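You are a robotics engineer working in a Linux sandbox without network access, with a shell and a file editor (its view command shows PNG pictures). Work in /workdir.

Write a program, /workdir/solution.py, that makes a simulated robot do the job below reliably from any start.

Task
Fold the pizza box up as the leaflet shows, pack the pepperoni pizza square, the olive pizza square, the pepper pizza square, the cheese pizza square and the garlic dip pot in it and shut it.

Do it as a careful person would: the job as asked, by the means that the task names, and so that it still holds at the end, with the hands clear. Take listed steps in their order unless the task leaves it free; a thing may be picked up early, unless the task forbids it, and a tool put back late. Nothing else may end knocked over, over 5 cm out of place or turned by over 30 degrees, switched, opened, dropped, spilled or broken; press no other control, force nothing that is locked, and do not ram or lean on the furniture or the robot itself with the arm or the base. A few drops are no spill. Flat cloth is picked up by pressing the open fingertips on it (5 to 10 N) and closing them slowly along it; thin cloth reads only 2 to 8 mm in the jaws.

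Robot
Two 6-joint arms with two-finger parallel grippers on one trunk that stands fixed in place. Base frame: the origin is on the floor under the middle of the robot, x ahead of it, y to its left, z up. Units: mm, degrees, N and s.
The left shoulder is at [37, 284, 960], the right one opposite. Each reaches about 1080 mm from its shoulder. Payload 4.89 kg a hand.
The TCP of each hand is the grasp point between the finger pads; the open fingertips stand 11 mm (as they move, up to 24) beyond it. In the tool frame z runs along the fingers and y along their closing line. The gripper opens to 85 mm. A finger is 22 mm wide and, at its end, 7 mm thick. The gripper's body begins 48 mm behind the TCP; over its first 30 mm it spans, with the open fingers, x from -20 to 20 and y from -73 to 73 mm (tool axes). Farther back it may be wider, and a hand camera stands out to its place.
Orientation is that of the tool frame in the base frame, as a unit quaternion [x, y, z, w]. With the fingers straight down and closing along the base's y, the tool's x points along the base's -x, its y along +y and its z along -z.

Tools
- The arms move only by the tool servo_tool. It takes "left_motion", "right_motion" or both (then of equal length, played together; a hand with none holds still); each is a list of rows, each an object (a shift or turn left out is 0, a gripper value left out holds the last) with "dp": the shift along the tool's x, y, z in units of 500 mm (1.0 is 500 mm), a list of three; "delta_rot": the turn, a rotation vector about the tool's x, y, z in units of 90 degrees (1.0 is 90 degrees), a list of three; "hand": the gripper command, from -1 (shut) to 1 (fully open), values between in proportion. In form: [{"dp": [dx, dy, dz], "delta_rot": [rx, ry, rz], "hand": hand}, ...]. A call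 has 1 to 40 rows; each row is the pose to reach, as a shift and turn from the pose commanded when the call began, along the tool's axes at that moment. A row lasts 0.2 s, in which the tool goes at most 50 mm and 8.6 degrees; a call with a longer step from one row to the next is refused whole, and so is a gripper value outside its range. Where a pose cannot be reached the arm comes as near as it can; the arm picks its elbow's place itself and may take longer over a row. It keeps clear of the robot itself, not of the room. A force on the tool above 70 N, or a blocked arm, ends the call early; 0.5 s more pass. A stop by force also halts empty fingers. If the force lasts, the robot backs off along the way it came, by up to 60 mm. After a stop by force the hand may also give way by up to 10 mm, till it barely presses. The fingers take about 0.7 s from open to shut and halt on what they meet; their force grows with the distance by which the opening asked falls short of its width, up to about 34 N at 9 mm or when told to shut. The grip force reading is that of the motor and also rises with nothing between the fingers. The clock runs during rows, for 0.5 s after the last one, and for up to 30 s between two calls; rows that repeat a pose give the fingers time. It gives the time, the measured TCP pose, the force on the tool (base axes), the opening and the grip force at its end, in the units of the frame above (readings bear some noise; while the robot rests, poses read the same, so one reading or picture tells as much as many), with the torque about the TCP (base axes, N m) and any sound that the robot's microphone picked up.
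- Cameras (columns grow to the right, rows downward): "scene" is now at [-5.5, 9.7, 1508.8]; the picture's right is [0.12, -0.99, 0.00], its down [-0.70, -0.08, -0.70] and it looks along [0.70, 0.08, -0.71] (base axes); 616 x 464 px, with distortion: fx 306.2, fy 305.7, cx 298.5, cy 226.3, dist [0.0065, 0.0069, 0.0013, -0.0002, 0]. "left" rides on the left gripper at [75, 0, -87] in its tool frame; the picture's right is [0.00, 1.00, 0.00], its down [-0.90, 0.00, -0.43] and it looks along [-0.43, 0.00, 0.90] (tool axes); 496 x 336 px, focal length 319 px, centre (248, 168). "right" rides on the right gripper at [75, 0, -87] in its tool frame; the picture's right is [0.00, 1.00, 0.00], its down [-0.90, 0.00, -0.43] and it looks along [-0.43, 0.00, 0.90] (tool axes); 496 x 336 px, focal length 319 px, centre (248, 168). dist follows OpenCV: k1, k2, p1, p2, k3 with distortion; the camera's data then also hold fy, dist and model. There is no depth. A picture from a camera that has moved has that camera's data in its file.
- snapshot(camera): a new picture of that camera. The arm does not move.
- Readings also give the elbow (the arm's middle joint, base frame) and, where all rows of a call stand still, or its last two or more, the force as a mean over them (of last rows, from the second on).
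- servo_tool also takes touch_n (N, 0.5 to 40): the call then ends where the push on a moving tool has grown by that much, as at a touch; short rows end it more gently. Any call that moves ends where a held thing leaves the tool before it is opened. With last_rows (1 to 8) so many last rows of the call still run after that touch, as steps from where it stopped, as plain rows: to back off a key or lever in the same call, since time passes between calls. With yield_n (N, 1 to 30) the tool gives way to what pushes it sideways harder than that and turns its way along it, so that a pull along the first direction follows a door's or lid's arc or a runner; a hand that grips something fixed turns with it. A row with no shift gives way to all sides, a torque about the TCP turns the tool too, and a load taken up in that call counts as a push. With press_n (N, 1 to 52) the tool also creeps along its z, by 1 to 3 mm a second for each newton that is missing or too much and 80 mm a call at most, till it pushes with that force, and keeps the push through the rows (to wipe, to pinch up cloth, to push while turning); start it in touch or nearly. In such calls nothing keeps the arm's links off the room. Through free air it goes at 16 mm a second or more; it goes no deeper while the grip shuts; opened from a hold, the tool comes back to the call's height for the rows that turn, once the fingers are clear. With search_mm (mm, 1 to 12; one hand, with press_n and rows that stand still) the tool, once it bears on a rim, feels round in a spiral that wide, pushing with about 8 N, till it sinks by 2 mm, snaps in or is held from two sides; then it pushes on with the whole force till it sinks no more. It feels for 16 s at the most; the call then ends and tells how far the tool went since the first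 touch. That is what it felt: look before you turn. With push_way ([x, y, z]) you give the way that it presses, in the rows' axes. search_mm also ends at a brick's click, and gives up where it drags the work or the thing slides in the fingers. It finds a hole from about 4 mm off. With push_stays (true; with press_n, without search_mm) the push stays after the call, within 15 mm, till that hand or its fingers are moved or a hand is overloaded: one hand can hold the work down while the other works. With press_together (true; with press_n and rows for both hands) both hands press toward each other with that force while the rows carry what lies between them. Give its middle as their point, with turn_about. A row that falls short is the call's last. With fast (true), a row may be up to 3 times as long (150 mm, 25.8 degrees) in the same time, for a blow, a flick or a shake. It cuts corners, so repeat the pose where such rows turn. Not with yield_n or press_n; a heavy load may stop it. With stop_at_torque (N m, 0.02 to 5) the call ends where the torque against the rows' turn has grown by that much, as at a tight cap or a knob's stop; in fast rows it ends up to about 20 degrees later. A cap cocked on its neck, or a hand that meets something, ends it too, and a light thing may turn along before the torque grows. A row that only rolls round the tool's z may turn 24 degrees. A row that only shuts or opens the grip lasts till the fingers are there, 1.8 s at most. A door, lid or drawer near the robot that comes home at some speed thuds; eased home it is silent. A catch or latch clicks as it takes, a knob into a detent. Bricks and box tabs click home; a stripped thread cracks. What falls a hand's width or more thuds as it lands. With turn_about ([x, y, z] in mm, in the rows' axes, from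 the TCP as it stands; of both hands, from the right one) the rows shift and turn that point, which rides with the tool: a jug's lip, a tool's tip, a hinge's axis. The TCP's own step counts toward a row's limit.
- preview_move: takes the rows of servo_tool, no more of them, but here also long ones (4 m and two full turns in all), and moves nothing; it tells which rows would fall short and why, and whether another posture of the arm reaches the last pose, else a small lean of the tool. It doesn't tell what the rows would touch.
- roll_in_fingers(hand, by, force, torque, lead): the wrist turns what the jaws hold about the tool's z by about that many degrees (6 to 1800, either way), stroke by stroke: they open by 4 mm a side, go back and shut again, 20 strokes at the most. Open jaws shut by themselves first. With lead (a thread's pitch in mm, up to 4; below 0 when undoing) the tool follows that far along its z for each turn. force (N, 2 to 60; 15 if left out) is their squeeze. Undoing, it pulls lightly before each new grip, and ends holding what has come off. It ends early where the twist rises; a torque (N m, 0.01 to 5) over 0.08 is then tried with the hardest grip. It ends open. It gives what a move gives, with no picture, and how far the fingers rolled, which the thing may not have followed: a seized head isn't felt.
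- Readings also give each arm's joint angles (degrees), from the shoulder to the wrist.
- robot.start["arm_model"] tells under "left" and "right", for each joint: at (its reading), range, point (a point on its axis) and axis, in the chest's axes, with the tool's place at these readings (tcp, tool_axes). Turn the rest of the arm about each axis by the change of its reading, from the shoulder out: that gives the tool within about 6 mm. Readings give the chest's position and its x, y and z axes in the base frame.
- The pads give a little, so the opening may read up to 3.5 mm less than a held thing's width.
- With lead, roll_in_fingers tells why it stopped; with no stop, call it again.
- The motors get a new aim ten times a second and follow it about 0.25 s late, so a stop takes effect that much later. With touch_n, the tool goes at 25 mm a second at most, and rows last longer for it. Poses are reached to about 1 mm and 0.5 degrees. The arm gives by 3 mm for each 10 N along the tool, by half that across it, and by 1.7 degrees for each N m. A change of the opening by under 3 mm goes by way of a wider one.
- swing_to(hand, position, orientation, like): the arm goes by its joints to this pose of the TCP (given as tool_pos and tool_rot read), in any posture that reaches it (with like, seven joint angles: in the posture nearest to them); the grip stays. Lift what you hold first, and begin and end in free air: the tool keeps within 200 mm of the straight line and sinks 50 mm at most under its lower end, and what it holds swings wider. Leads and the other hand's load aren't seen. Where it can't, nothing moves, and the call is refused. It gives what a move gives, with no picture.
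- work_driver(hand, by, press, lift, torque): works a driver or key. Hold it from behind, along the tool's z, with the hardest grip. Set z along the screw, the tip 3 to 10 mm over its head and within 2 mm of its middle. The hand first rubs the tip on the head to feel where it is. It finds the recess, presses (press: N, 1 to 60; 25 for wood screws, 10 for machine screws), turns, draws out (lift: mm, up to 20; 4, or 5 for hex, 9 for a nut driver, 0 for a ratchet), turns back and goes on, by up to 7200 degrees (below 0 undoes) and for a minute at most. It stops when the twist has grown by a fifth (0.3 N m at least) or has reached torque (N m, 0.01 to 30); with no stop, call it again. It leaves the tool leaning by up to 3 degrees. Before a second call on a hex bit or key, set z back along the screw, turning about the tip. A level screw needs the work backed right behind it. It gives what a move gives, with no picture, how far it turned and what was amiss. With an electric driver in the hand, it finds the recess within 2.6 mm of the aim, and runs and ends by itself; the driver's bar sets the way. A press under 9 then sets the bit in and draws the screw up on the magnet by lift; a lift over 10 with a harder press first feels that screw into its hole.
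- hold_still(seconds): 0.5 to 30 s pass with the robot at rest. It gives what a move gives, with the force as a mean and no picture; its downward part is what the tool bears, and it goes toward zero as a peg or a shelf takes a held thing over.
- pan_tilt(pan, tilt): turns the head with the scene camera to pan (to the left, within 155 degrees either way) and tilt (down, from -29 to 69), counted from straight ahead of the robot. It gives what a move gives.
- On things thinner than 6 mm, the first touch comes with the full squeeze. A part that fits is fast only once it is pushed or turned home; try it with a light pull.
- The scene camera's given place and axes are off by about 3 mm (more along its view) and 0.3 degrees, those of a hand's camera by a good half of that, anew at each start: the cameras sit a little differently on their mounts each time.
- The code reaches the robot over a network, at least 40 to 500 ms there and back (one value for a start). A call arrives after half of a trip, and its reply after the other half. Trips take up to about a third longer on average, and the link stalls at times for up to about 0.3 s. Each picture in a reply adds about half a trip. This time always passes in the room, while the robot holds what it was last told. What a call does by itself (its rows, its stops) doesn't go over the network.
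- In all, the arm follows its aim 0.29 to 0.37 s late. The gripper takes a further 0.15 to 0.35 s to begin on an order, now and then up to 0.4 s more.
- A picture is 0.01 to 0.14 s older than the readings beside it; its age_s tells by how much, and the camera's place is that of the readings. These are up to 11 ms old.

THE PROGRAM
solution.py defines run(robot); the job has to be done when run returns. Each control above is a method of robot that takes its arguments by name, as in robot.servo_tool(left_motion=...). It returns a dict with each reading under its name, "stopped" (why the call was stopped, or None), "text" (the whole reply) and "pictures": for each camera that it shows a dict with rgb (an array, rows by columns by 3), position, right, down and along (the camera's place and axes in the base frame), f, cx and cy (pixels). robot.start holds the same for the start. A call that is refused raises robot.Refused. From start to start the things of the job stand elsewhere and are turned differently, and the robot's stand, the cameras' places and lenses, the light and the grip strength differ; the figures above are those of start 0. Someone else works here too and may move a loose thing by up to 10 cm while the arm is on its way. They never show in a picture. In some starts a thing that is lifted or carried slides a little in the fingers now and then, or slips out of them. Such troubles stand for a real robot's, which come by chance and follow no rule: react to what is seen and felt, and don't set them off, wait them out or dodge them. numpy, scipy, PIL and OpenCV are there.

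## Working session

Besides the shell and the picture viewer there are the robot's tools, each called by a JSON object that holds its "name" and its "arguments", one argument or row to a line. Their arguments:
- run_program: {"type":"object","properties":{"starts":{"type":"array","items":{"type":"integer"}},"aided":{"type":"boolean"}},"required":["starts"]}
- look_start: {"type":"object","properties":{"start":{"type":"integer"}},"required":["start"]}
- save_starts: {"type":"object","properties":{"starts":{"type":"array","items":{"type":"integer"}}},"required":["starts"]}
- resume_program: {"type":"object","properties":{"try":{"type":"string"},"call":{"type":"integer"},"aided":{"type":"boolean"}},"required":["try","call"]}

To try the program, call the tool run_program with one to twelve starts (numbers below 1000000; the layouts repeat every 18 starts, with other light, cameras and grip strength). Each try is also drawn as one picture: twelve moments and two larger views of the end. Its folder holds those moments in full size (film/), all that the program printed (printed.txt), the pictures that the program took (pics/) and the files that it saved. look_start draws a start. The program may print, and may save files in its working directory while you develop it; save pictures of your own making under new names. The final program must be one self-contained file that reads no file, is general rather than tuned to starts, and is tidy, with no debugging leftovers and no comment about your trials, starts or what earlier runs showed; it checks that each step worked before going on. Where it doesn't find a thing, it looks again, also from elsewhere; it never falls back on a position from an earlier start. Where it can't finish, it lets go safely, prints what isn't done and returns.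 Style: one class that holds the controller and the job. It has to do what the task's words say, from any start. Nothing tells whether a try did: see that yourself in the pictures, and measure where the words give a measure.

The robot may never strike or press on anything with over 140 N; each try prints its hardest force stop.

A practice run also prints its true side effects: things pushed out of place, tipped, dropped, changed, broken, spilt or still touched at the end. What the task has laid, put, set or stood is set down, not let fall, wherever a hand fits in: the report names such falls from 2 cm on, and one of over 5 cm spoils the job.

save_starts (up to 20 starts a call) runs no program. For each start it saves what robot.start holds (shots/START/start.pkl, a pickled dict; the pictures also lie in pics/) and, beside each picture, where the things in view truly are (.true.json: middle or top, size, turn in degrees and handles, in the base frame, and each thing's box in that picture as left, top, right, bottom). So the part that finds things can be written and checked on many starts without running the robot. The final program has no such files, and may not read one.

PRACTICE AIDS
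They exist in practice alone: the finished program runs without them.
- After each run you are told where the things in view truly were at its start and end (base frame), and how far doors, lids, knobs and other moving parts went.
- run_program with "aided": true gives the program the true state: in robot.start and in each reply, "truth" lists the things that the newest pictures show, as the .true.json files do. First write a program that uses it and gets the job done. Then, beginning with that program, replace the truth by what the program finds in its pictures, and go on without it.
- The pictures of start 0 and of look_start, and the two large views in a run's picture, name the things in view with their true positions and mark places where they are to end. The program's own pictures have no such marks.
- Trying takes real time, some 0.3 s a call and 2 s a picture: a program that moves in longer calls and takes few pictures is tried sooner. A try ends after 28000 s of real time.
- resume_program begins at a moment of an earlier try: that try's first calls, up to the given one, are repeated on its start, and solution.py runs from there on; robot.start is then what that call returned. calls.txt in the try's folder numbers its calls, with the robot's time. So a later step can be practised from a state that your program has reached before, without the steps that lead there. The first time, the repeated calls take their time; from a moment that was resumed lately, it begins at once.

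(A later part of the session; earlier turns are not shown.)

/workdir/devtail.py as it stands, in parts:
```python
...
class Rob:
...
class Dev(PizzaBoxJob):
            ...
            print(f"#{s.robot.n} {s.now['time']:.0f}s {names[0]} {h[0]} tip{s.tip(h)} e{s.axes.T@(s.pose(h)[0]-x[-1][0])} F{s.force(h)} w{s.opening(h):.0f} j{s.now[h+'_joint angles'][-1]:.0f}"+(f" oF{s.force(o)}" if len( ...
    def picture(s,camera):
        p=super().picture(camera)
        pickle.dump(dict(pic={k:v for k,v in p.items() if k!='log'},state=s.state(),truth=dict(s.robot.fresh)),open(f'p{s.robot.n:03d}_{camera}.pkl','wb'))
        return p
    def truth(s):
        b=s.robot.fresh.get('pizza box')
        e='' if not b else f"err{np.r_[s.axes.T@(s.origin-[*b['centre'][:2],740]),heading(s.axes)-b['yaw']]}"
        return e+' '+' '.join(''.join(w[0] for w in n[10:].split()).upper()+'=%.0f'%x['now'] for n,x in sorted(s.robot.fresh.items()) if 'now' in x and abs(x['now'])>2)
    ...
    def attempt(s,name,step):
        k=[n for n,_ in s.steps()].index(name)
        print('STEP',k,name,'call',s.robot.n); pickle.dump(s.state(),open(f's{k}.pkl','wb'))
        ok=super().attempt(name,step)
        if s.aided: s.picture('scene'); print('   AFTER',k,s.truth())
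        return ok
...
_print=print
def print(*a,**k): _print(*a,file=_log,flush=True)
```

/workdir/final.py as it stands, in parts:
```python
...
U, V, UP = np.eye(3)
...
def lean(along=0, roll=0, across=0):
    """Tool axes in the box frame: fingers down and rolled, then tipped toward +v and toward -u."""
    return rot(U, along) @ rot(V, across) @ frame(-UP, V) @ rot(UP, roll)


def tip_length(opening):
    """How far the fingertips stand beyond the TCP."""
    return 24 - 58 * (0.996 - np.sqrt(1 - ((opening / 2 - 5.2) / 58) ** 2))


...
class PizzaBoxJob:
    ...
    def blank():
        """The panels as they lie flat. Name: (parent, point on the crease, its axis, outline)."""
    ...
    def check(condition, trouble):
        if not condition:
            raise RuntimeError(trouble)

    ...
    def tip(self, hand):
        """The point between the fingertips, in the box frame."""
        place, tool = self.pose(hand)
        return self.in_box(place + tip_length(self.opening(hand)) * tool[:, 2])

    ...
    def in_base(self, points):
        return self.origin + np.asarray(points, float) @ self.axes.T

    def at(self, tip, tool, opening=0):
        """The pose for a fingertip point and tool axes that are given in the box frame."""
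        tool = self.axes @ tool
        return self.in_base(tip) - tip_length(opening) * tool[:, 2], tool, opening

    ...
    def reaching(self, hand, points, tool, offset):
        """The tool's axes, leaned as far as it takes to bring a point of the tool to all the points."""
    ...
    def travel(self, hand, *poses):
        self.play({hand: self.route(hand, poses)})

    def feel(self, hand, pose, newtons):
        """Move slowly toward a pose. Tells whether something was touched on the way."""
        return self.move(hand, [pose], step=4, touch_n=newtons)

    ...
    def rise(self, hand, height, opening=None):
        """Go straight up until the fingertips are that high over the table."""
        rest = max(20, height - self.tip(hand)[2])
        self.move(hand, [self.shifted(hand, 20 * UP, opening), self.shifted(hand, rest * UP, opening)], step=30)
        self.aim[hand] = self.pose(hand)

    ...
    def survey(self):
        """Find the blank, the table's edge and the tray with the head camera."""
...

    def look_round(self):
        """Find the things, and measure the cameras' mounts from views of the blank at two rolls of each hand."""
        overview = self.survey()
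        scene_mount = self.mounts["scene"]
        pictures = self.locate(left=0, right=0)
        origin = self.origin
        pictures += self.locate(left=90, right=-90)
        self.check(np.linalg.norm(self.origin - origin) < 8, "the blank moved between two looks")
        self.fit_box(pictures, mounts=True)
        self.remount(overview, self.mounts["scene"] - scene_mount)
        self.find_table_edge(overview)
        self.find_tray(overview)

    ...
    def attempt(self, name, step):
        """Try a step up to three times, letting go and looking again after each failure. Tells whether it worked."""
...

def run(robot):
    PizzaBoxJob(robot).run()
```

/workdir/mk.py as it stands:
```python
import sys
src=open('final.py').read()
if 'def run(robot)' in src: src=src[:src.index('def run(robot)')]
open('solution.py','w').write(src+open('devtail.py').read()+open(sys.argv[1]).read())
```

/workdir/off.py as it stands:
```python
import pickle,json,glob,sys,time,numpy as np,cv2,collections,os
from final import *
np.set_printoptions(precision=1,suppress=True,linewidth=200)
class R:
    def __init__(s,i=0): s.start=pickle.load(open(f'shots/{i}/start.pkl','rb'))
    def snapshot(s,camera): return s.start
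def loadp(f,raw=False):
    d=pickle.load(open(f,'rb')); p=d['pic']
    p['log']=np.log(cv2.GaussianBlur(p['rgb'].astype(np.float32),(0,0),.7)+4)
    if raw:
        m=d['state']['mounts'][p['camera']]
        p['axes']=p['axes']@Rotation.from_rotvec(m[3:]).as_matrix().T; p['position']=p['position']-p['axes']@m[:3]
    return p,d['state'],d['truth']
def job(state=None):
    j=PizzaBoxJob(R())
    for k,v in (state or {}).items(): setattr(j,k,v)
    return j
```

```bash
cd /workdir && cat runs/037_start46/log.txt | cut -c1-200 | sed -n 10,175p
```

```text
   AFTER 0 err[-0.4 -0.6 -1.9 -0.1] 
STEP 1 fold the near side up call 10
#11 14s hold:687 l tip[ -0.3 317.9 200.2] e[-0.3  1.  -0.2] F[ 0.2 -0.2 -0.5] w85 j-113 
#12 17s hold:688 r tip[-18.2 -55.4  60.7] e[-0.2 -0.5  0.7] F[ 0.8  0.3 -0.6] w0 j-61 
#13 21s hold:690 r tip[-17.4 -55.6  10.9] e[ 0.6 -0.6 18.9] F[ 1.  -0.6  0.8] w0 j-61 oF[ 0.1 -0.4  0.1] TOUCH
#14 23s press:276 r tip[-17.7 -55.7  10.3] e[ 0.8  0.4 -0.6] F[-5.4  0.3 31.9] w0 j-61 oF[0.3 0.8 0. ] 
#15 25s locate:508 l tip[ -0.6 316.8 200.5] e[-0.5 -0.1  0.1] F[-0.2  0.  -0.4] w85 j-113 oF[-5.2  0.2 32.4] 
   FIT sl  q=17.7 [716.6 257.5 738.1] 1.9 err[-0.4 -0.5 -1.9 -0.1] 
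#18 30s engage:716 l tip[-127.4  -10.9   30.1] e[ 0.3  1.  -0.1] F[0.2 0.6 0. ] w50 j-83 oF[-6.1  0.6 31.7] 
#19 33s engage:719 l tip[-127.   -12.2    2.8] e[ 0.6 -0.3  8.6] F[-0.8 -0.3  1.5] w50 j-83 oF[-4.3  0.4 31.3] TOUCH
#20 36s press:276 l tip[-113.9  -11.     2.7] e[8.2 1.2 0.9] F[-11.7   1.6   4.9] w52 j-83 oF[ 3.6  1.4 30.7] 
#21 39s scoop:738 l tip[-112.6  -11.2    5. ] e[-11.3  -0.  -22.8] F[-3.4  1.   0.3] w52 j-84 oF[ 5.7 -0.4 29.9] stopped in row 7 (left hand): the held thing left the tool; the commanded pose is now t
#22 41s scoop:738 l tip[-100.7  -11.1   26.5] e[ 0.1  0.2 -1. ] F[-0.1 -0.3  0.4] w50 j-83 oF[ 5.5  0.7 31.4] 
#23 42s scoop:741 l tip[-128.9  -11.3   23.1] e[-0.  -0.1  0.1] F[-0.  -1.2  0.1] w50 j-83 oF[ 5.8  0.5 31.3] 
#24 44s engage:718 l tip[-121.9  -12.5    8.8] e[ 0.9 -0.5 -0.4] F[-0.1 -0.9  0.2] w50 j-83 oF[ 4.8 -0.2 31.1] 
#25 46s engage:719 l tip[-123.   -12.6    2.7] e[-0.2 -0.6  8.5] F[-0.4  0.5  0.3] w50 j-83 oF[ 4.3 -0.3 31.1] TOUCH
#26 49s press:276 l tip[-111.9  -12.     2.9] e[6.3 0.7 0.8] F[-14.4   1.    4.4] w52 j-83 oF[ 6.5  1.3 30.2] 
#27 52s scoop:738 l tip[-111.7  -11.7    6. ] e[-12.2   0.3 -21.9] F[ 1.  -0.2 -0.4] w52 j-84 oF[ 6.8  0.1 30.2] stopped in row 7 (left hand): the held thing left the tool; the commanded pose is now t
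#28 54s scoop:738 l tip[-98.  -12.4  27.7] e[ 1.1 -0.2  0.3] F[ 0.9 -0.3  0. ] w49 j-84 oF[ 6.5  0.4 29.9] 
#29 55s scoop:741 l tip[-125.1  -12.2   23.3] e[ 1.6  0.1 -0.2] F[ 0.8 -0.9 -0.8] w49 j-83 oF[ 6.3  0.4 29.9] 
#30 56s engage:718 l tip[-121.2  -11.6    9.2] e[-0.4  0.4  0.2] F[-0.4  0.1 -0.7] w49 j-83 oF[ 5.9  0.2 30. ] 
#31 58s engage:719 l tip[-120.9  -11.3    2.7] e[-0.2  0.7  8.7] F[-0.1  0.1  0.2] w49 j-83 oF[ 5.9 -0.1 29.6] TOUCH
#32 61s press:276 l tip[-111.4  -11.8    2.6] e[ 4.9 -0.4  0.3] F[-17.4   1.2   3.6] w52 j-83 oF[ 6.8 -0.2 29.8] 
#33 64s scoop:738 l tip[-111.   -11.8    5.2] e[-11.9   0.2 -22.7] F[-0.1  0.9 -0.5] w54 j-83 oF[ 6.9 -0.3 29.6] stopped in row 7 (left hand): the held thing left the tool; the commanded pose is now t
#34 66s scoop:738 l tip[-104.4  -12.4   26.9] e[-5.5 -0.5 -0.7] F[-13.    0.8   1. ] w52 j-84 oF[ 7.1 -0.1 28.9] 
#35 67s scoop:741 l tip[-127.1  -11.2   23.5] e[-0.4  0.7  0.3] F[-0.6  0.7  0.4] w50 j-83 oF[ 6.6  0.5 30.3] 
#36 69s engage:718 l tip[-120.6  -12.1    8.4] e[-0.3 -0.1 -0.8] F[-0.5 -0.3 -0.8] w50 j-83 oF[ 6.2 -1.1 29.7] 
#37 70s engage:719 l tip[-120.   -13.     3.2] e[ 0.3 -0.9  9. ] F[-0.2 -0.7  0.1] w50 j-83 oF[ 7.2 -0.  30.4] TOUCH
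#38 73s press:276 l tip[-111.2  -13.1    2.6] e[ 4.  -0.3 -0.2] F[-12.2   0.5   2.1] w52 j-83 oF[ 6.3  0.4 30.4] 
#39 78s fold_side:763 l tip[-37.6 -14.3  27.6] e[-0.8 -0.9  6.4] F[-6.  -0.6 14. ] w52 j-84 oF[ 7.4 -1.2 30.3] 
#40 82s fold_side:766 l tip[-35.8 -14.1  24.1] e[ 0.4 -3.1  6.6] F[-4.7 -6.3 15.6] w52 j-84 oF[ 7.1  0.2 29.4] 
#41 84s fold_side:770 l tip[-82.5  -9.8  85.1] e[2.1 1.  0.6] F[-0.1  0.2  0.2] w50 j-84 oF[ 6.1 -0.8 30.4] 
   AFTER 1 err[-6.4  0.7 -1.9  1.9] LBE=-11 LFE=-11 LS=84
STEP 2 fold the far side up call 42
#43 86s rise:281 r tip[-18.5 -56.2 103.2] e[-1.5 -2.2 -8.7] F[-0.3 -0.2 -0.7] w0 j-61 oF[-0.4  0.4  0.7] 
#44 91s arrange:667 r tip[-249.5 -669.3  341. ] e[-0.1  0.1 -0.3] F[ 0.1  0.2 -0.2] w85 j-18 
#45 94s locate:508 l tip[  0.4 314.2 201.9] e[ 0.4 -2.7  1.6] F[0.6 0.3 0.4] w85 j-113 
   FIT sl  q=21.9 [721.5 255.3 738.1] 0.3 err[-0.5 -0.7 -1.9  0.3] LBE=-11 LS=84
#48 99s carry:656 l tip[-102.7    2.8   62.8] e[ 0.6  2.7 -1.3] F[-0.4  0.6  0.3] w45 j-87 
#49 102s carry:657 l tip[-100.6   -0.9   28. ] e[-1.2 -1.   0.9] F[ 0.3 -0.4  0.1] w45 j-86 
#50 106s carry:658 l tip[-101.2   -1.2   27.8] e[-1.9 -1.3  0.9] F[-0.3 -0.2  2.3] w3 j-86 
#51 107s carry:661 l tip[-102.2   -1.1   27.9] e[-2.8 -1.2  0. ] F[-0.3  0.6  0.1] w3 j-86 
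#52 110s carry:662 l tip[-98.8   0.5  27.5] e[ 0.6  0.4 -0.5] F[-0.1 -0.5 -0.5] w40 j-87 
#53 112s rise:281 l tip[-97.7   0.1 109.1] e[ 1.4 -0.2 -1.1] F[-0.7  0.5 -0.4] w40 j-86 
#54 114s locate:508 l tip[ -0.2 317.4 200.5] e[-0.2  0.5  0.1] F[0.1 0.3 0. ] w85 j-116 
   FIT sl  q=21.8 [689.8 250.9 738.1] -0.4 err[-0.2 -0.1 -1.9 -0.4] LBE=-11 LS=84
#57 117s hold:687 l tip[  0.6 317.  200.3] e[ 0.6  0.1 -0.1] F[-0.1 -1.   0.2] w85 j-116 
#58 122s hold:688 r tip[ -0.7 -14.5  59.6] e[-0.7  0.6 -0.3] F[ 0.5 -0.1  0. ] w0 j-55 
#59 125s hold:690 r tip[ -0.1 -15.6  10.8] e[-0.1 -0.5 18.9] F[-0.1 -0.1  0.6] w0 j-56 oF[0.5 0.7 0.2] TOUCH
#60 128s press:276 r tip[ -0.1 -15.5  10.3] e[ 0.8  0.7 -0.6] F[-4.6 -0.7 30.7] w0 j-56 oF[ 0.6  0.4 -0.4] 
#61 130s locate:508 l tip[  0.4 316.8 200.6] e[ 0.4 -0.1  0.2] F[0.4 0.1 0. ] w85 j-116 oF[-4.2 -1.  31.4] 
   FIT sl  q=17.2 [689.9 250.9 738.1] -0.3 err[-0.1 -0.1 -1.9 -0.3] LBE=-11 LFE=-11 LS=84
#64 134s engage:716 l tip[128.5  26.1  31.7] e[ 0.9 -1.8  1.5] F[-0.7 -0.7 -0.3] w50 j-90 oF[-4.7 -1.1 31.6] 
#65 137s engage:719 l tip[125.9  26.7   4.6] e[-1.8 -1.3 10.4] F[-0.2 -0.2  2.2] w50 j-90 oF[-5.  -0.8 29. ] TOUCH
#66 140s press:276 l tip[117.1  28.4   5.6] e[-4.1  1.6  2. ] F[16.4  0.1  0.4] w53 j-90 oF[-7.  -1.1 31.8] 
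#67 144s scoop:738 l tip[107.   28.4  33.2] e[1.9 0.1 1.3] F[12.1  1.8  3. ] w52 j-90 oF[-7.6 -0.6 30.6] 
#68 145s scoop:741 l tip[129.8  27.4  26.2] e[-3.1 -0.9 -1.3] F[ 0.5 -0.1  0.2] w50 j-90 oF[-7.5 -0.4 31.3] 
#69 147s engage:718 l tip[127.3  27.7   9.2] e[ 0.7 -0.3 -0. ] F[-0.2 -0.3 -0.2] w50 j-90 oF[-6.1 -1.3 31.4] 
#70 148s engage:719 l tip[127.   27.5   4.5] e[ 0.3 -0.5 10.3] F[0.2 0.8 0.9] w50 j-90 oF[-6.6 -1.3 30. ] TOUCH
#71 151s press:276 l tip[115.2  28.4   5.6] e[-7.   1.   1.8] F[10.  -0.8  1.4] w52 j-90 oF[-6.5 -1.3 30.9] 
#72 156s fold_side:763 l tip[41.7 28.  28.9] e[ 1.1 -0.5  4.5] F[8.1 1.6 8.9] w52 j-90 oF[-6.4 -1.  30.6] 
#73 160s fold_side:766 l tip[40.6 28.1 25.3] e[ 0.4 -0.2  6. ] F[ 4.1 -0.3 13.2] w52 j-90 oF[-5.9 -0.2 30.5] 
#74 162s fold_side:770 l tip[86.5 29.4 86.1] e[-1.9  1.  -0.2] F[-0.6  0.8 -0.6] w50 j-90 oF[-6. -1. 30.] 
   AFTER 2 err[-0.1 -1.1 -1.9 -0.3] LBE=-11 LFE=-11 LS=84 RBE=-11 RFE=-11 RS=84
STEP 3 fold the near back ear in call 75
#76 165s locate:508 l tip[ -0.8 318.1 201.1] e[-0.8  1.2  0.6] F[ 0.2  0.2 -0.2] w85 j-115 oF[-5.3 -1.2 30.8] 
   FIT sl  q=10.9 [689.6 251.6 738.1] 0.1 err[-0.4 -0.4 -1.9  0.1] LBE=-11 LFE=-11 LS=84 RBE=-11 RFE=-11 RS=84
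#79 169s fold_ear:789 l tip[-139.7  137.6   74.6] e[ 1.3 -0.6 -0.4] F[0.2 0.3 0.2] w6 j-102 oF[-5.7 -0.7 31.1] 
#80 170s fold_ear:790 l tip[-146.3  133.    12. ] e[-0.2 -1.2 -0. ] F[ 0.4  0.2 -0.4] w6 j-101 oF[-5.3 -1.9 31.2] 
#81 173s fold_ear:791 l tip[-92.  110.7  11.5] e[-1.  -1.4 -0.5] F[-0.7  0.8  0.3] w42 j-98 oF[-5.1  0.3 31.2] 
#82 176s fold_ear:793 l tip[-92.1  73.9  11.2] e[-0.1 -0.1 -0.8] F[0.3 0.4 0.8] w12 j-94 oF[-5.  -0.9 30.6] 
#83 179s fold_ear:794 l tip[-89.9 121.1  80.6] e[-0.9 -0.9  0.7] F[-1.2 -0.3  0.1] w46 j-99 oF[-5.7 -1.  30.1] 
   AFTER 3 err[-0.4 -0.4 -1.9  0.1] LBE=91 LFE=-11 LS=83 RFE=-11 RS=84
STEP 4 fold the far back ear in call 84
#85 182s fold_ear:789 l tip[137.7 137.6  76.4] e[-3.3 -0.3  1.4] F[-1.4 -0.1 -0.3] w6 j-98 oF[-4.5 -0.1 31.3] 
#86 184s fold_ear:790 l tip[146.8 134.9  11.7] e[ 0.8  0.9 -0.3] F[-0.5  0.1 -0.6] w7 j-97 oF[-4.6 -0.5 30.2] 
#87 187s fold_ear:791 l tip[ 93.5 112.3  10.2] e[ 2.5  0.3 -1.8] F[0.5 1.2 0.2] w42 j-96 oF[-4.8 -1.2 31.1] 
#88 190s fold_ear:793 l tip[92.5 73.4 11.8] e[ 0.5 -0.6 -0.2] F[ 0.1 -0.7  1.1] w14 j-93 oF[-4.5 -0.9 31. ] 
#89 193s fold_ear:794 l tip[ 90.7 121.9  79.9] e[ 1.7 -0.1 -0.2] F[-0.2  0.1 -0.2] w46 j-97 oF[-4.4 -1.2 30.9] 
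   AFTER 4 err[-0.4 -0.4 -1.9  0.1] LBE=91 LFE=-11 LS=83 RBE=90 RFE=-11 RS=83
STEP 5 fold the far front ear in call 90
#91 196s rise:281 r tip[ -0.5 -16.4 100.9] e[ -1.   -2.2 -11.1] F[ 0.1 -0.  -0.2] w0 j-56 oF[ 0.7 -0.6  0.6] 
#92 198s hold:687 r tip[   0.6 -199.   180.6] e[ 0.6 -0.8 -1.5] F[-0.3 -0.3  0.3] w85 j-63 
#93 200s hold:688 l tip[-0.5 45.1 61.5] e[-0.5  0.1  1.5] F[-0.3  0.4  0.6] w0 j-100 
#94 204s hold:690 l tip[ 0.  45.5  8.2] e[ 0.   0.4 16.3] F[-0.8 -1.  -0.5] w0 j-100 oF[-0.1  0.1  0.4] TOUCH
#95 207s press:276 l tip[ 0.1 45.3  7.8] e[ 1.1 -0.7 -0.7] F[-1.5 -2.9 30.4] w0 j-100 oF[-0.5 -0.6  0. ] 
#96 209s locate:508 r tip[  -0.8 -198.9  181.4] e[-0.8 -0.7 -0.7] F[-0.4  0.2  0.1] w85 j-63 oF[-1.4 -3.2 29.8] 
   FIT sr  q=16.0 [689.8 251.  738.1] 0.0 err[-0.2 -0.  -1.9  0. ] LBE=91 LS=83 RBE=90 RS=83
#99 213s fold_ear:789 r tip[ 138.5 -138.3   73.2] e[-2.4 -0.3 -1.8] F[ 1.2 -0.9  0.3] w7 j-67 oF[-1.4 -1.8 30.6] 
#100 215s fold_ear:790 r tip[ 147.5 -131.4   13.3] e[1.6 2.5 1.2] F[-0.2  0.7  0.6] w9 j-67 oF[-1.9 -0.7 29.9] 
#101 217s fold_ear:791 r tip[  91.7 -113.1   13.1] e[ 0.7 -1.2  1.1] F[-0.  -0.2 -0.6] w42 j-64 oF[-2.7 -0.4 28.7] 
#102 220s fold_ear:793 r tip[ 92.4 -74.7  11.6] e[ 0.4 -0.8 -0.5] F[-0.5  0.4  0.3] w14 j-62 oF[-2.3 -1.  30. ] 
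#103 223s fold_ear:794 r tip[  89.4 -122.1   80.7] e[ 0.4 -0.2  0.6] F[-0.  -0.9  1.1] w46 j-65 oF[-2.3 -1.4 29.1] 
   AFTER 5 err[-0.2 -1.  -1.9  0. ] LBE=91 LS=83 RBE=90 RFE=90 RS=83
STEP 6 fold the near front ear in call 104
#105 226s fold_ear:789 r tip[-141.4 -138.1   75.3] e[-0.4 -0.3  0.3] F[-0.4  0.3 -0.4] w6 j-54 oF[-1.3 -1.2 30.5] 
#106 228s fold_ear:790 r tip[-147.1 -134.8   13. ] e[-1.  -0.9  1. ] F[ 0.7 -0.   1.4] w8 j-53 oF[-1.5 -0.5 29.5] 
#107 231s fold_ear:791 r tip[ -91.  -112.4   11.9] e[ 0.  -0.4 -0. ] F[-0.8 -1.6  0. ] w42 j-54 oF[-2.  -1.9 30.1] 
#108 234s fold_ear:793 r tip[-91.7 -75.   11.6] e[ 0.3 -1.1 -0.4] F[-0.5 -0.5 -0.5] w14 j-52 oF[-1.9 -1.2 29.1] 
#109 237s fold_ear:794 r tip[ -88.6 -120.9   80.5] e[0.4 1.  0.5] F[ 0.5 -1.1 -1.1] w46 j-55 oF[-0.7 -1.5 30.1] 
   AFTER 6 err[-0.2 -1.  -1.9  0. ] LBE=91 LFE=90 LS=83 RBE=90 RFE=90 RS=83
STEP 7 lock the front wall call 110
#111 240s locate:508 r tip[   0.1 -197.9  180.7] e[ 0.1  0.3 -1.6] F[0.4 0.9 0.7] w85 j-63 oF[-2.3 -0.7 29.6] 
   FIT sr  q=15.0 [690.3 251.2 738.1] 0.0 err[ 0.3 -0.8 -1.9  0. ] LBE=91 LFE=90 LS=83 RBE=90 RFE=90 RS=83
#114 245s engage:716 r tip[   0.9 -184.9   31.5] e[ 0.9 -0.9  1.3] F[ 0.   0.  -0.7] w50 j-154 oF[-2.2 -0.6 30.7] 
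#115 248s engage:719 r tip[  -0.2 -183.4    4.8] e[-0.2  0.6 10.6] F[0.8 0.7 1.8] w50 j-154 oF[-0.6 -0.9 29.3] TOUCH
#116 250s press:276 r tip[   1.1 -173.     4.5] e[1.4 5.8 0.5] F[ -0.2 -15.9   2.9] w52 j-152 oF[-1.7  3.2 30.1] 
#117 256s scoop:738 r tip[   0.8 -143.9   48.6] e[-0.3 -0.5  6.5] F[ 0.3 -8.3 10.6] w52 j-151 oF[-1.4  5.9 30.6] 
#118 257s scoop:741 r tip[  -0.3 -189.9   37.7] e[-1.4  1.2 -0.1] F[-0.5  0.3  0.2] w50 j-154 oF[-2.1  5.3 31.5] 
#119 261s roll_front:823 r tip[   1.2 -142.1   69.8] e[1.2 1.  1.8] F[-0.3 -3.   0.7] w0 j-150 oF[-2.2  4.7 32.4] 
#120 266s roll_front:826 r tip[  0.9 -81.4  60.6] e[0.9 1.9 4.6] F[2.1 1.4 5.2] w41 j-146 oF[-1.5  3.5 31.3] 
#121 269s roll_front:832 r tip[  2.2 -86.3  37.8] e[ 2.2 -0.1  6.6] F[ 0.5 -5.2 11.7] w37 j-146 oF[-1.8  3.8 31.1] 
#122 271s roll_front:832 r tip[  2.5 -90.7  29.7] e[2.4 2.5 9.2] F[ 3.  -1.1 14. ] w40 j-146 oF[-1.6  4.4 31.9] 
#123 274s roll_front:835 r tip[  5.5 -96.9  41. ] e[ 6.7  0.3 12.4] F[15.9 -3.3 23.1] w35 j-150 oF[-2.   3.6 32.1] 
#124 277s press:276 r tip[  5.1 -97.   41.1] e[ 6.2  0.1 12.4] F[14.4 -1.7 20. ] w36 j-150 oF[-2.7  2.6 31.6] 
#125 280s press:276 r tip[  4.7 -96.1  41.1] e[1.7 0.6 2.9] F[11.2 -3.5 34.4] w36 j-150 oF[-0.8  3.5 31.2] 
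#126 282s press:276 r tip[  5.2 -96.1  40.5] e[ 0.8 -0.5  5.6] F[14.1 -2.3 48.1] w36 j-150 oF[-1.7  3.4 31.3] 
#127 290s roll_front:841 r tip[  2.4 -97.7  36.6] e[ 1.2 -2.1  2.3] F[14.9 -3.7 38.8] w62 j-150 oF[-3.9  3.5 31.4] 
#128 293s rise:281 r tip[ -2.4 -97.7  88.6] e[ -4.9  -1.9 -18.4] F[-0.  -0.4 -0.4] w56 j-151 oF[-4.5  3.7 32.1] 
   FAILED the tabs did not click into their slots call 128
Could not lock the front wall: the tabs did not click into their slots.
#129 295s let_go:1135 r tip[-61.4 -95.2 131.5] e[-0.7  2.3  0.1] F[0.5 0.1 0.3] w65 j-148 oF[-4.2  3.3 30.8] 
#130 297s rise:281 r tip[-61.4 -97.  200. ] e[-0.3 -0.5  0. ] F[ 0.3 -0.3  0.1] w65 j-148 oF[-3.6  2.8 32. ] 
#131 302s let_go:1137 r tip[-202.7 -669.   340.7] e[-2.2  2.  -0.7] F[ 0.6  0.3 -0.5] w85 j-18 oF[-3.5  1.1 30.7] 
#132 305s let_go:1135 l tip[-3.  70.1 59.6] e[ -1.7  -1.3 -13.9] F[-0.1 -0.1  0.6] w9 j-102 oF[ 0.2 -0.8  0.3] 
#133 307s rise:281 l tip[ -2.   70.  198.7] e[ 1.  -0.1 -1.3] F[0.4 1.  0.1] w9 j-102 oF[ 0.1 -0.6 -0.4] 
#134 310s let_go:1137 l tip[-200.3  169.3  343.6] e[-0.1  0.4  2.4] F[ 0.4 -0.  -0.7] w85 j-18 oF[0.1 0.2 0. ] 
#135 314s locate:508 l tip[  1.7 316.9 202.2] e[1.7 0.  1.9] F[-1.5  0.7  0.2] w85 j-115 
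   FIT sl  q=9.3 [688.7 254.  738.1] -0.6 err[-0.3 -0.  -1.9  0.4] LBE=91 LS=83 RBE=90 RS=83
#138 319s hold:687 r tip[   2.4 -198.7  185.2] e[ 2.4 -0.4  2.8] F[ 0.4 -0.9 -1. ] w85 j-62 
#139 322s hold:688 l tip[ 0.4 45.7 58.6] e[ 0.4  0.7 -1.4] F[-1.1  0.5 -0.1] w0 j-101 
#140 326s hold:690 l tip[-0.8 44.   8.4] e[-0.8 -1.  16.5] F[ 0.1 -0.3  1.8] w0 j-100 oF[ 0.   0.  -0.9] TOUCH
#141 328s press:276 l tip[-0.8 44.2  8. ] e[ 1.4 -0.  -0. ] F[-4.1 -3.4 29.8] w0 j-101 oF[-0.5  0.5 -0.5] 
#142 330s locate:508 r tip[   0.1 -198.6  182.4] e[ 0.1 -0.3 -0. ] F[-0.2  0.5 -0.3] w85 j-62 oF[-4.1 -3.7 30.8] 
   FIT sr  q=1.8 [690.6 253.7 738.1] -0.2 err[ 1.6 -0.3 -1.9  0.8] FW=51 IW=56 LBE=91 LFE=90 LS=83 RBE=90 RFE=90 RS=83 WT=14
#145 332s locate:508 r tip[   0.1 -197.8  182.6] e[0.1 0.5 0.2] F[-0.7  0.2  0.8] w85 j-62 oF[-3.3 -3.7 29.7] 
   FIT sr  q=2.1 [690.6 252.7 738.1] -0.3 err[ 1.6 -1.3 -1.9  0.7] FW=51 IW=56 LBE=91 LFE=90 LS=83 RBE=90 RS=83 WT=14
#148 335s locate:508 r tip[  -0.8 -222.6  237.1] e[-0.8  1.5  0.5] F[0.2 0.1 0.1] w85 j-64 oF[-4.2 -3.7 30.2] 
   FIT sr  q=2.1 [691.3 253.9 738.1] -0.4 err[ 2.3 -0.  -1.9  0.6] FW=51 IW=56 LBE=91 LFE=90 LS=83 RBE=90 RS=83 WT=14
#151 338s locate:508 r tip[   0.2 -251.   291.7] e[ 0.1 -1.1  0.9] F[ 0.  -0.1 -0.3] w85 j-66 oF[-3.7 -3.6 29.3] 
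   FIT sr  q=4.0 [691.6 253.2 738.1] -0.3 err[ 2.6 -1.7 -1.9  0.7] FW=51 IW=56 LBE=91 LFE=90 LS=83 RBE=90 RS=83 WT=14
#154 343s engage:716 r tip[  -0.3 -184.3   30. ] e[-0.3 -0.1 -0.2] F[ 0.6  0.3 -0.4] w50 j-153 oF[-4.1 -3.6 30.2] 
#155 346s engage:719 r tip[  -0.4 -185.     4.6] e[-0.4 -0.8 10.4] F[-0.5  0.1  2.1] w50 j-153 oF[-3.9 -2.4 30.7] TOUCH
#156 349s press:276 r tip[   0.6 -157.9   10.2] e[ 0.8 21.7  6.9] F[-3.1 -4.  11.4] w50 j-151 oF[-3.6 -2.6 28.9] 
   FAILED the edge is not where it was seen call 156
Could not lock the front wall: the edge is not where it was seen.
#157 351s let_go:1135 r tip[  -2.  -157.2   74.7] e[-1.9  8.6 -7.2] F[-0.8 -0.8 -0.2] w60 j-151 oF[-3.4 -3.7 29.1] 
#158 353s rise:281 r tip[   1.9 -154.6  201. ] e[3.9 2.6 1. ] F[ 0.7 -0.3 -0.1] w60 j-151 oF[-3.4 -2.6 30.2] 
#159 359s let_go:1137 r tip[-202.5 -674.9  340.7] e[-5.  -0.4 -0.7] F[ 0.3 -0.4  0.6] w85 j-18 oF[-2.9 -2.9 29. ] 
#160 361s let_go:1135 l tip[-5.4 68.6 59. ] e[ -1.9  -0.8 -14.5] F[ 0.2  0.4 -0.1] w9 j-103 oF[ 0.1  0.5 -0.5] 
#161 364s rise:281 l tip[ -4.5  67.6 200.8] e[ 0.9 -1.   0.8] F[-0.2  0.3  0.1] w9 j-103 oF[-0.2 -0.4  0. ] 
#162 367s let_go:1137 l tip[-201.6  166.9  340.8] e[ 1.   1.3 -0.5] F[-0.2  0.9  0.5] w85 j-18 oF[0.2 0.7 0. ] 
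#163 370s locate:508 l tip[  1.6 317.2 201.9] e[1.7 0.3 1.5] F[ 0.8 -0.5  0.8] w85 j-116 
   FIT sl  q=8.6 [688.1 256.8 738.1] -0.7 err[-0.9 -0.2 -1.9  0.3] LBE=91 LS=83 RBE=90 RS=83
#166 376s hold:687 r tip[   3.5 -199.   182.4] e[ 3.4 -0.7 -0. ] F[-0.4 -0.5  0.2] w85 j-62 
#167 379s hold:688 l tip[ 0.1 46.1 59.2] e[ 0.2  1.1 -0.7] F[0.4 0.7 0.2] w0 j-101 
#168 383s hold:690 l tip[-0.2 45.5  8.4] e[-0.2  0.4 16.5] F[0.6 0.2 0.1] w0 j-101 oF[ 0.6 -0.2  0.3] TOUCH
#169 385s press:276 l tip[-0.1 45.7  7.8] e[ 1.5 -0.1 -0.6] F[-5.5 -2.  31.3] w0 j-101 oF[ 0.8  0.  -0.9] 
#170 386s locate:508 r tip[  -0.1 -199.1  182.4] e[-0.2 -0.8 -0. ] F[-0.7  0.3 -0.6] w85 j-62 oF[-5.3 -1.5 29.7] 
   FIT sr  q=2.4 [691.  256.3 738.1] -0.5 err[ 2.1 -0.7 -1.9  0.5] FW=51 IW=56 LBE=91 LFE=90 LS=83 RBE=90 RS=83 WT=14
#173 389s locate:508 r tip[  -0.1 -198.8  182.2] e[-0.1 -0.5 -0.2] F[-0.1  0.1 -1.1] w85 j-62 oF[-5.1 -1.2 29.7] 
   FIT sr  q=2.1 [691.2 256.2 738.1] -0.5 err[ 2.2 -0.8 -1.9  0.5] FW=51 IW=56 LBE=91 LFE=90 LS=83 RBE=90 RS=83 WT=14
#176 392s locate:508 r tip[  -1.  -222.4  236.9] e[-1.   1.7  0.3] F[ 0.3 -0.5  0.6] w85 j-63 oF[-5.9 -0.9 30.3] 
   FIT sr  q=2.2 [691.2 255.  738.1] -0.5 err[ 2.2 -1.9 -1.9  0.5] FW=51 IW=56 LBE=91 LFE=90 LS=83 RBE=90 RS=83 WT=14
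#179 395s locate:508 r tip[   1.6 -249.6  289.6] e[ 1.6  0.3 -1.2] F[-0.1 -0.2 -0.6] w85 j-65 oF[-5.6 -0.8 29.5] 
   FIT sr  q=2.9 [691.5 255.9 738.1] -0.3 err[ 2.5 -1.1 -1.9  0.7] FW=51 IW=56 LBE=91 LFE=90 LS=83 RBE=90 RS=83 WT=14
```

```bash
cd /workdir && for k in 30 47 18 32; do echo == $k; sed -n '/STEP 7/,/STEP 8/p' runs/036_start$k/log.txt | cut -c1-170 | grep -v "locate\|FIT" | head -16; done; sed -n '/def roll_front/,/def hold_for_lid/p' final_v1.py
```

```text
== 30
STEP 7 lock the front wall call 124
#128 243s engage:670 r tip[   0.3 -184.6   30.7] e[ 0.3 -0.5  0.5] F[-0.5  0.2 -0.3] w50 j-100 oF[-0.7 -1.3 24. ] 
#129 246s engage:673 r tip[   0.8 -184.3    1.5] e[ 0.8 -0.1  7.3] F[ 0.8 -0.8  0.5] w50 j-100 oF[ 0.1 -1.4 24.7] TOUCH
#130 248s press:273 r tip[   0.8 -175.1    1.3] e[0.2 4.3 0.4] F[ -0.1 -12.5   4.1] w52 j-100 oF[ 0.3  1.8 23. ] 
#131 253s scoop:692 r tip[   0.8 -145.9   45.5] e[-0.1 -0.7  6. ] F[ 2.1 -9.7  9.2] w52 j-99 oF[-2.4  2.8 25. ] 
#132 255s scoop:695 r tip[   0.9 -192.2   36.3] e[0.1 0.6 1.1] F[-0.6  0.3  0. ] w50 j-100 oF[-1.3  2.9 26.2] 
#133 258s roll_front:774 r tip[  -0.4 -144.4   69.6] e[-0.5 -0.1  0.3] F[ 0.7 -2.6  1.7] w0 j-99 oF[-1.9  3.  23.5] 
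#134 262s roll_front:776 r tip[ -0.6 -82.9  57.5] e[-0.6  0.5  1.9] F[ 1.3 -0.5  3.8] w38 j-98 oF[-0.9  3.1 23.6] 
#135 264s roll_front:781 r tip[ -1.  -84.4  36.7] e[-1.   1.4  5.9] F[ 0.7 -1.1  2.6] w33 j-98 oF[-2.4  2.4 26.5] stopped in row 6 (right hand): the held thing left the t
#136 266s roll_front:781 r tip[ -1.  -84.5  34.9] e[-1.   1.6  4.1] F[-0.9  0.1  9.9] w32 j-98 oF[-1.7  2.7 25.6] 
#137 268s roll_front:781 r tip[ -1.  -89.6  27.2] e[-1.   3.5  8.1] F[-2.   5.1 16.7] w24 j-98 oF[-1.8  2.6 25.1] 
#138 272s roll_front:784 r tip[  5.2 -96.9  29.6] e[-4.7  0.3  1.7] F[-8.6 -4.3  6.9] w10 j-83 oF[ 4.3  0.9 25.9] 
#139 274s press:273 r tip[  8.3 -97.4  18.5] e[-1.8 -0.1 -9.6] F[-2.1 -5.6 11.6] w9 j-83 oF[ 3.6  1.4 23.7] 
#140 277s press:273 r tip[  7.7 -96.8   9.9] e[-1.6 -0.2 -5.6] F[  0.1 -14.2  35.2] w10 j-83 oF[ 4.5  2.5 22.7] 
#141 279s press:273 r tip[  7.5 -96.6   9.2] e[-2.8 -1.9  7.1] F[  2.7 -19.3  48.7] w10 j-82 oF[ 2.1  2.7 24.8] 
#142 282s roll_front:790 r tip[  3.3 -93.8   9.6] e[-3.7 -0.7  8.2] F[  0.9 -10.6  40.3] w55 j-84 oF[ 2.3  2.1 27.1]  heard: click, click
== 47
STEP 7 lock the front wall call 120
#124 202s engage:670 r tip[   0.5 -184.2   30.5] e[ 0.6 -0.1  0.3] F[ 1.  -0.7 -0.3] w50 j-164 oF[-2.9 -2.4 24.3] 
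#125 204s engage:673 r tip[  -1.4 -183.9    1.7] e[-1.3  0.2  7.5] F[ 0.   0.  -0.2] w50 j-164 oF[-2.3 -2.  24.8] TOUCH
#126 206s press:273 r tip[  -0.1 -174.     1.7] e[1.3 5.1 0.4] F[ 0.6 -9.1  1.8] w52 j-163 oF[-2.1  1.  24.4] 
#127 211s scoop:692 r tip[   0.2 -144.8   45.9] e[ 0.3 -1.2  5.2] F[-0.7 -9.3 10.6] w52 j-161 oF[-1.4  3.8 23.5] 
#128 212s scoop:695 r tip[  -1.2 -189.6   37. ] e[-1.   1.7  0.6] F[-0.   0.7  0.2] w50 j-165 oF[-5.   5.2 26.7] 
#129 215s roll_front:774 r tip[   0.5 -144.2   68.9] e[ 0.4 -1.2 -0.4] F[-1.1 -2.2  1.6] w0 j-160 oF[-0.2  3.9 23.1] 
#130 218s roll_front:776 r tip[  0.6 -81.   56.6] e[0.6 1.1 1.1] F[-0.1  1.5  4.3] w38 j-155 oF[-0.8  4.5 23.3] 
#131 221s roll_front:781 r tip[  0.6 -83.7  37.3] e[0.4 0.9 6.7] F[-1.6 -0.6 13.6] w31 j-156 oF[-3.9  4.4 25.4] 
#132 223s roll_front:781 r tip[  1.  -88.3  30.2] e[ 0.8  3.5 11.1] F[-3.9  4.1 21.5] w24 j-156 oF[-3.2  4.2 25.3] 
#133 227s roll_front:784 r tip[  7.7 -95.3  31.4] e[-2.3  0.6  3.4] F[-10.9  -3.9   9.8] w10 j-158 oF[ 4.7  0.7 24.5] 
#134 229s press:273 r tip[ 10.5 -95.9  22.2] e[ 0.3 -0.  -6.1] F[-0.8 -2.3 13.2] w10 j-158 oF[ 3.2  0.2 23.1] 
#135 231s press:273 r tip[ 10.1 -95.7  11.2] e[-1.4 -0.1 -7.9] F[-1.8 -5.1 33.5] w10 j-158 oF[ 2.3  1.9 25.1] 
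#136 234s press:273 r tip[ 10.3 -96.    9.5] e[-2.6 -1.   5.8] F[-3.4 -6.5 47.4] w10 j-158 oF[ 3.3  2.4 23.7]  heard: click, click
#137 236s roll_front:790 r tip[  5.9 -94.6  10.2] e[-5.   0.2  8.6] F[-1.3 -3.5 43.5] w56 j-157 oF[ 3.4  2.5 25.8] 
#138 238s rise:278 r tip[  7.3 -95.8  90.3] e[ -4.   -0.8 -11.7] F[ 0.1 -0.3 -0.2] w56 j-158 oF[ 1.4  1.2 25.7] 
== 18
STEP 7 lock the front wall call 120
#124 200s engage:670 r tip[   1.4 -183.7   28.8] e[ 1.4  0.4 -1.4] F[-0.5  0.5  0.2] w50 j-158 oF[-3.8 -2.4 24.7] 
#125 202s engage:673 r tip[   1.7 -183.9    1.1] e[1.7 0.3 6.9] F[ 1.4 -0.9  2.6] w50 j-158 oF[-2.1 -2.7 25.3] TOUCH
#126 205s press:273 r tip[   2.6 -174.9    1.1] e[1.1 4.  1.2] F[ 0.6 -9.7  0.8] w52 j-157 oF[-3.  -0.1 24.7] 
#127 209s scoop:692 r tip[   2.4 -144.5   44.9] e[-0.1  0.1  4.6] F[-2.6 -8.2 11.8] w52 j-155 oF[-2.2  5.  25.5] 
#128 210s scoop:695 r tip[   1.4 -190.7   36.5] e[-1.2  1.5  0.4] F[-0.2 -0.4 -0.2] w51 j-159 oF[-3.8  4.6 26.9] 
#129 214s roll_front:774 r tip[   0.3 -142.9   68.3] e[ 0.3  1.  -1.1] F[-0.  -0.1 -0.4] w0 j-154 oF[-2.   4.2 24.5] 
#130 217s roll_front:776 r tip[  0.6 -81.6  55.8] e[0.6 1.6 0.2] F[0.  0.6 0. ] w38 j-150 oF[-2.5  3.9 23.8] 
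#131 220s roll_front:781 r tip[  0.6 -86.2  29.8] e[ 0.5 -0.3 -0.7] F[-0.7 -0.2 -0.5] w31 j-151 oF[-1.8  4.1 23.5] 
#132 222s roll_front:781 r tip[ -0.4 -92.8  19.7] e[-0.3  0.3  0.9] F[ 0.3  0.3 -0.5] w17 j-151 oF[-2.5  4.3 24.7] 
#133 225s roll_front:784 r tip[  9.2 -97.6  28.6] e[-0.7 -0.8  0.7] F[0.3 0.3 0. ] w6 j-154 oF[-1.7  3.4 24.2] 
#134 227s press:273 r tip[  8.1 -97.1   9.4] e[ -1.5   0.  -19. ] F[-4.1 -4.  19.7] w6 j-153 oF[-1.3  1.5 23.7] 
#135 229s press:273 r tip[  8.  -96.9   9.4] e[-2.8 -0.4  4.3] F[-4.5 -5.4 34.4] w6 j-154 oF[-1.3  2.2 24.5] 
#136 232s press:273 r tip[  7.8 -97.2   9.4] e[-4.  -1.1  7.5] F[-5.9 -4.9 47.5] w6 j-154 oF[ 0.2  2.2 22.2] 
#137 239s roll_front:790 r tip[  6.4 -96.4   5. ] e[-2.   0.   3.5] F[ 2.  -2.9 38.3] w57 j-153 oF[-1.2  2.2 24.5] 
#138 240s rise:278 r tip[  5.5 -97.2  28.3] e[ -1.3  -0.7 -80. ] F[-0.3 -1.4  0.5] w67 j-154 oF[-1.2  2.4 25.1] stopped in row 4 (right hand): the held thing left the too
== 32
STEP 7 lock the front wall call 120
#124 207s engage:670 r tip[  -1.  -183.3   31.6] e[-1.   0.9  1.4] F[ 0.9 -0.7  0.1] w50 j-167 oF[-2.5 -1.  24.5] 
#125 210s engage:673 r tip[   0.7 -183.6    1.1] e[0.7 0.6 6.9] F[ 0.9 -0.2  1.7] w50 j-167 oF[-3.5 -0.5 25.1] TOUCH
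#126 212s press:273 r tip[   1.1 -175.5    1.3] e[0.5 3.2 1.1] F[ -0.2 -10.7   1.3] w52 j-166 oF[-2.   1.9 25.3] 
#127 217s scoop:692 r tip[   1.4 -146.7   45.5] e[ 0.2 -1.3  5.2] F[-1.3 -8.8 10.2] w52 j-163 oF[-2.   3.8 23.8] 
#128 218s scoop:695 r tip[   1.1 -192.6   37.2] e[-0.1  0.5  1.2] F[0.1 0.3 0.6] w50 j-167 oF[-2.8  3.9 24.6] 
#129 221s roll_front:774 r tip[  -0.1 -143.7   69.2] e[-0.1  0.9 -0.1] F[ 0.3 -2.9  2. ] w0 j-162 oF[-0.8  3.5 22.9] 
#130 224s roll_front:776 r tip[ -0.3 -81.7  56.8] e[-0.4  1.8  1.2] F[ 0.4 -0.8  4.3] w39 j-158 oF[-1.5  3.8 24.8] 
#131 227s roll_front:781 r tip[ -0.1 -84.6  45.9] e[-0.2  1.8 15.2] F[-7.4 -5.6 33.5] w32 j-158 oF[ 1.   4.8 25. ] 
#132 229s roll_front:781 r tip[  0.6 -89.9  28.8] e[0.4 3.5 9.7] F[-2.7  2.4 19.5] w24 j-159 oF[ 0.5  3.6 25.7] 
#133 232s roll_front:784 r tip[  6.7 -96.2  30.4] e[-3.2  1.2  2.5] F[-10.2  -5.2   7.9] w10 j-161 oF[ 3.   3.9 23.9] 
#134 235s press:273 r tip[  9.6 -96.4  23.4] e[-0.6  1.  -4.9] F[-3.4 -6.3 15.5] w10 j-162 oF[ 4.2  4.3 23.8] 
#135 237s press:273 r tip[  9.3 -96.8  10.9] e[-2.1 -1.1 -8.6] F[-1.8 -5.5 32.6] w10 j-161 oF[ 3.4  2.9 23.8] 
#136 240s press:273 r tip[  9.3 -96.7   9.3] e[-2.7 -0.8  5.6] F[-4.6 -7.6 47. ] w10 j-161 oF[ 3.5  3.2 24.7]  heard: click, click
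#137 242s roll_front:790 r tip[  4.8 -95.2  10. ] e[-5.4  0.2  8.6] F[-1.3 -4.9 45.9] w56 j-160 oF[ 2.7  3.1 24.5] 
#138 244s rise:278 r tip[  4.8 -95.9  86.4] e[ -5.8  -0.4 -15.4] F[-0.5  0.1 -0.3] w56 j-161 oF[ 1.9  3.1 24.9] 
    def roll_front(self):
        """Raise the front wall, turn its inner wall down over the ears and press the tabs into their slots."""
        self.hold("left", (0, 45), lean(-20, 90), right=-90)
        hand = "right"
        crease = np.array([self.scoop(hand, np.array([0, -201.0, 0]), V, U, 48, 68) - 100.5, 1.5])

        def face(wall, bend, distance):
            """A point (v, z) on the inner wall's outside, for the front wall's angle and the bend after it."""
            return (crease + 48 * panel_way(wall) + 6.8 * panel_way(wall + bend / 2)
                    + distance * panel_way(wall + bend) + 1.5 * panel_way(wall + bend - 90))

        def jaws(point, opening):
            """The inner finger's pad at a point (v, z)."""
            return self.at((0, point[0] - opening / 2, point[1]), lean(0, 180), opening)

        def behind(wall, bend):
            """Where the inner finger's pad is when the finger's back bears on the inner wall's end."""
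            angle, step, back = wall + bend, np.array([12, 6]), np.array([6.5, 0])
            point = face(wall, bend, 44.7) - np.interp(angle, (110, 180), (11, 4)) * panel_way(max(angle, 90)) - step
            if angle > 90:
                point += panel_way(angle - 90) * max(0, (step - back) @ panel_way(angle - 90))
            return np.array([point[0], max(point[1], 7.5)])

        bend_at = partial(np.interp, xp=(0, 5, 20, 45, 65, 92), fp=(22, 31, 45, 55, 65, 78))
        self.move(hand, [jaws(behind(0, 20) + step, 0) for step in ((-8, 30), (-6, 1.5), (-2, 1.5))]
                  + [jaws(behind(wall, bend_at(wall)), 0) for wall in (0, 2, 5, 10, 17, 24, 31, 38, 45)])
        self.move(hand, [jaws(behind(wall, bend_at(wall)), opening)
                         for wall, opening in zip(np.linspace(50, 92, 8), np.linspace(0, 36, 8))]
                  + [jaws(behind(93, bend), 38) for bend in (82, 87)])
        for bends in (np.linspace(95, 135, 6), np.linspace(140, 168, 5)):
            points = [face(92, bend, np.interp(bend, (90, 170), (28.5, 32))) for bend in bends]
            self.move(hand, [jaws(point, point[0] - crease[0] + 1) for point in points])
        middle = crease[0] + 3.4
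        self.heard = ""
        self.move(hand, [self.at((0, middle, z), lean(0, 180), opening) for z, opening in ((22, 10), (24, 7), (25, 7), (25, 7))]
                  + [self.at((10, middle, 28), lean(0, 180, -48), 7)], turn=6)
        for newtons in (20, 35, 48):
            self.press(hand, newtons, rows=8)
            if self.heard.count("click") > 1:
                break
        self.move(hand, [self.shifted(hand, opening=opening) for opening in (24, 24, 55, 55, 55)])
        self.rise(hand, 110)
        self.check(self.heard.count("click") > 1, "the tabs did not click into their slots")
        self.bent.update(front=89, top=83, inner=96)

    def hold_for_lid(self, look=True):
```

```bash
cd /workdir && python - <<'E'
import re
s=open('final.py').read()
s=s.replace('''    def look_round(self):
        """Find the things, and measure the cameras' mounts from views of the blank at two rolls of each hand."""
        overview = self.survey()
        scene_mount = self.mounts["scene"]
''','''    def feel_height(self):
        """Measure the table's height by a touch on the middle of the blank."""
        tool = self.axes.T @ self.reaching("left", [self.in_base((0, 30, 60))], self.axes @ lean(0, 90), tip_length(0) * UP)
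        self.travel("left", self.at((0, 30, 100), tool), self.at((0, 30, 36), tool))
        self.check(self.feel("left", self.at((0, 30, -25), tool), 4), "the blank is not felt")
        self.origin = self.origin + (self.tip("left")[2] - 2.4 - 9 * np.linalg.norm(tool[:2, 2])) * UP
        self.rise("left", 100)

    def look_round(self):
        """Find the things, and measure the cameras' mounts from views of the blank at two rolls of each hand."""
        overview = self.survey()
        self.feel_height()
        scene_mount = self.mounts["scene"]
''')
open('final.py','w').write(s)
d=open('devtail.py').read()
d=d.replace('''    def picture(s,camera):''','''        if s.aided and names[0].split(':')[0] in s.WATCH or (s.aided and s.step_no in s.WATCH):
            for c in s.WATCHCAM: s.picture(c)
            print('      ->',s.truth())
    WATCH=(); WATCHCAM=('scene','right'); step_no=-1; TRIES=3
    def picture(s,camera):''')
d=d.replace('''        ok=super().attempt(name,step)
''','''        s.step_no=k
        if s.TRIES==1:
            try: step(); ok=True
            except (RuntimeError,s.robot.Refused) as t: print('Could not',name,t); _print('Could not',name,str(t)[:100]); s.picture('left'); s.picture('right'); ok=False
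        else: ok=super().attempt(name,step)
''')
open('devtail.py','w').write(d)
open('e5.py','w').write('''
def run(robot):
    j=Dev(Rob(robot)); j.TRIES=1; j.WATCH=('roll_front',)
    try: j.run()
    except Exception: print(traceback.format_exc()); _print(traceback.format_exc()[-300:])
''')
E
python mk.py e5.py && python dry.py 0 4 14 2>&1 | tail -5
```

```text
0 [691.3 197.5] -1 [698.4 123.4] 8 t=606
4 [674.3 263.8] -44 [665.2 205.8] 8 t=595
14 [744.3 113.6] 0 [751.2  38.4] 8 t=608
```

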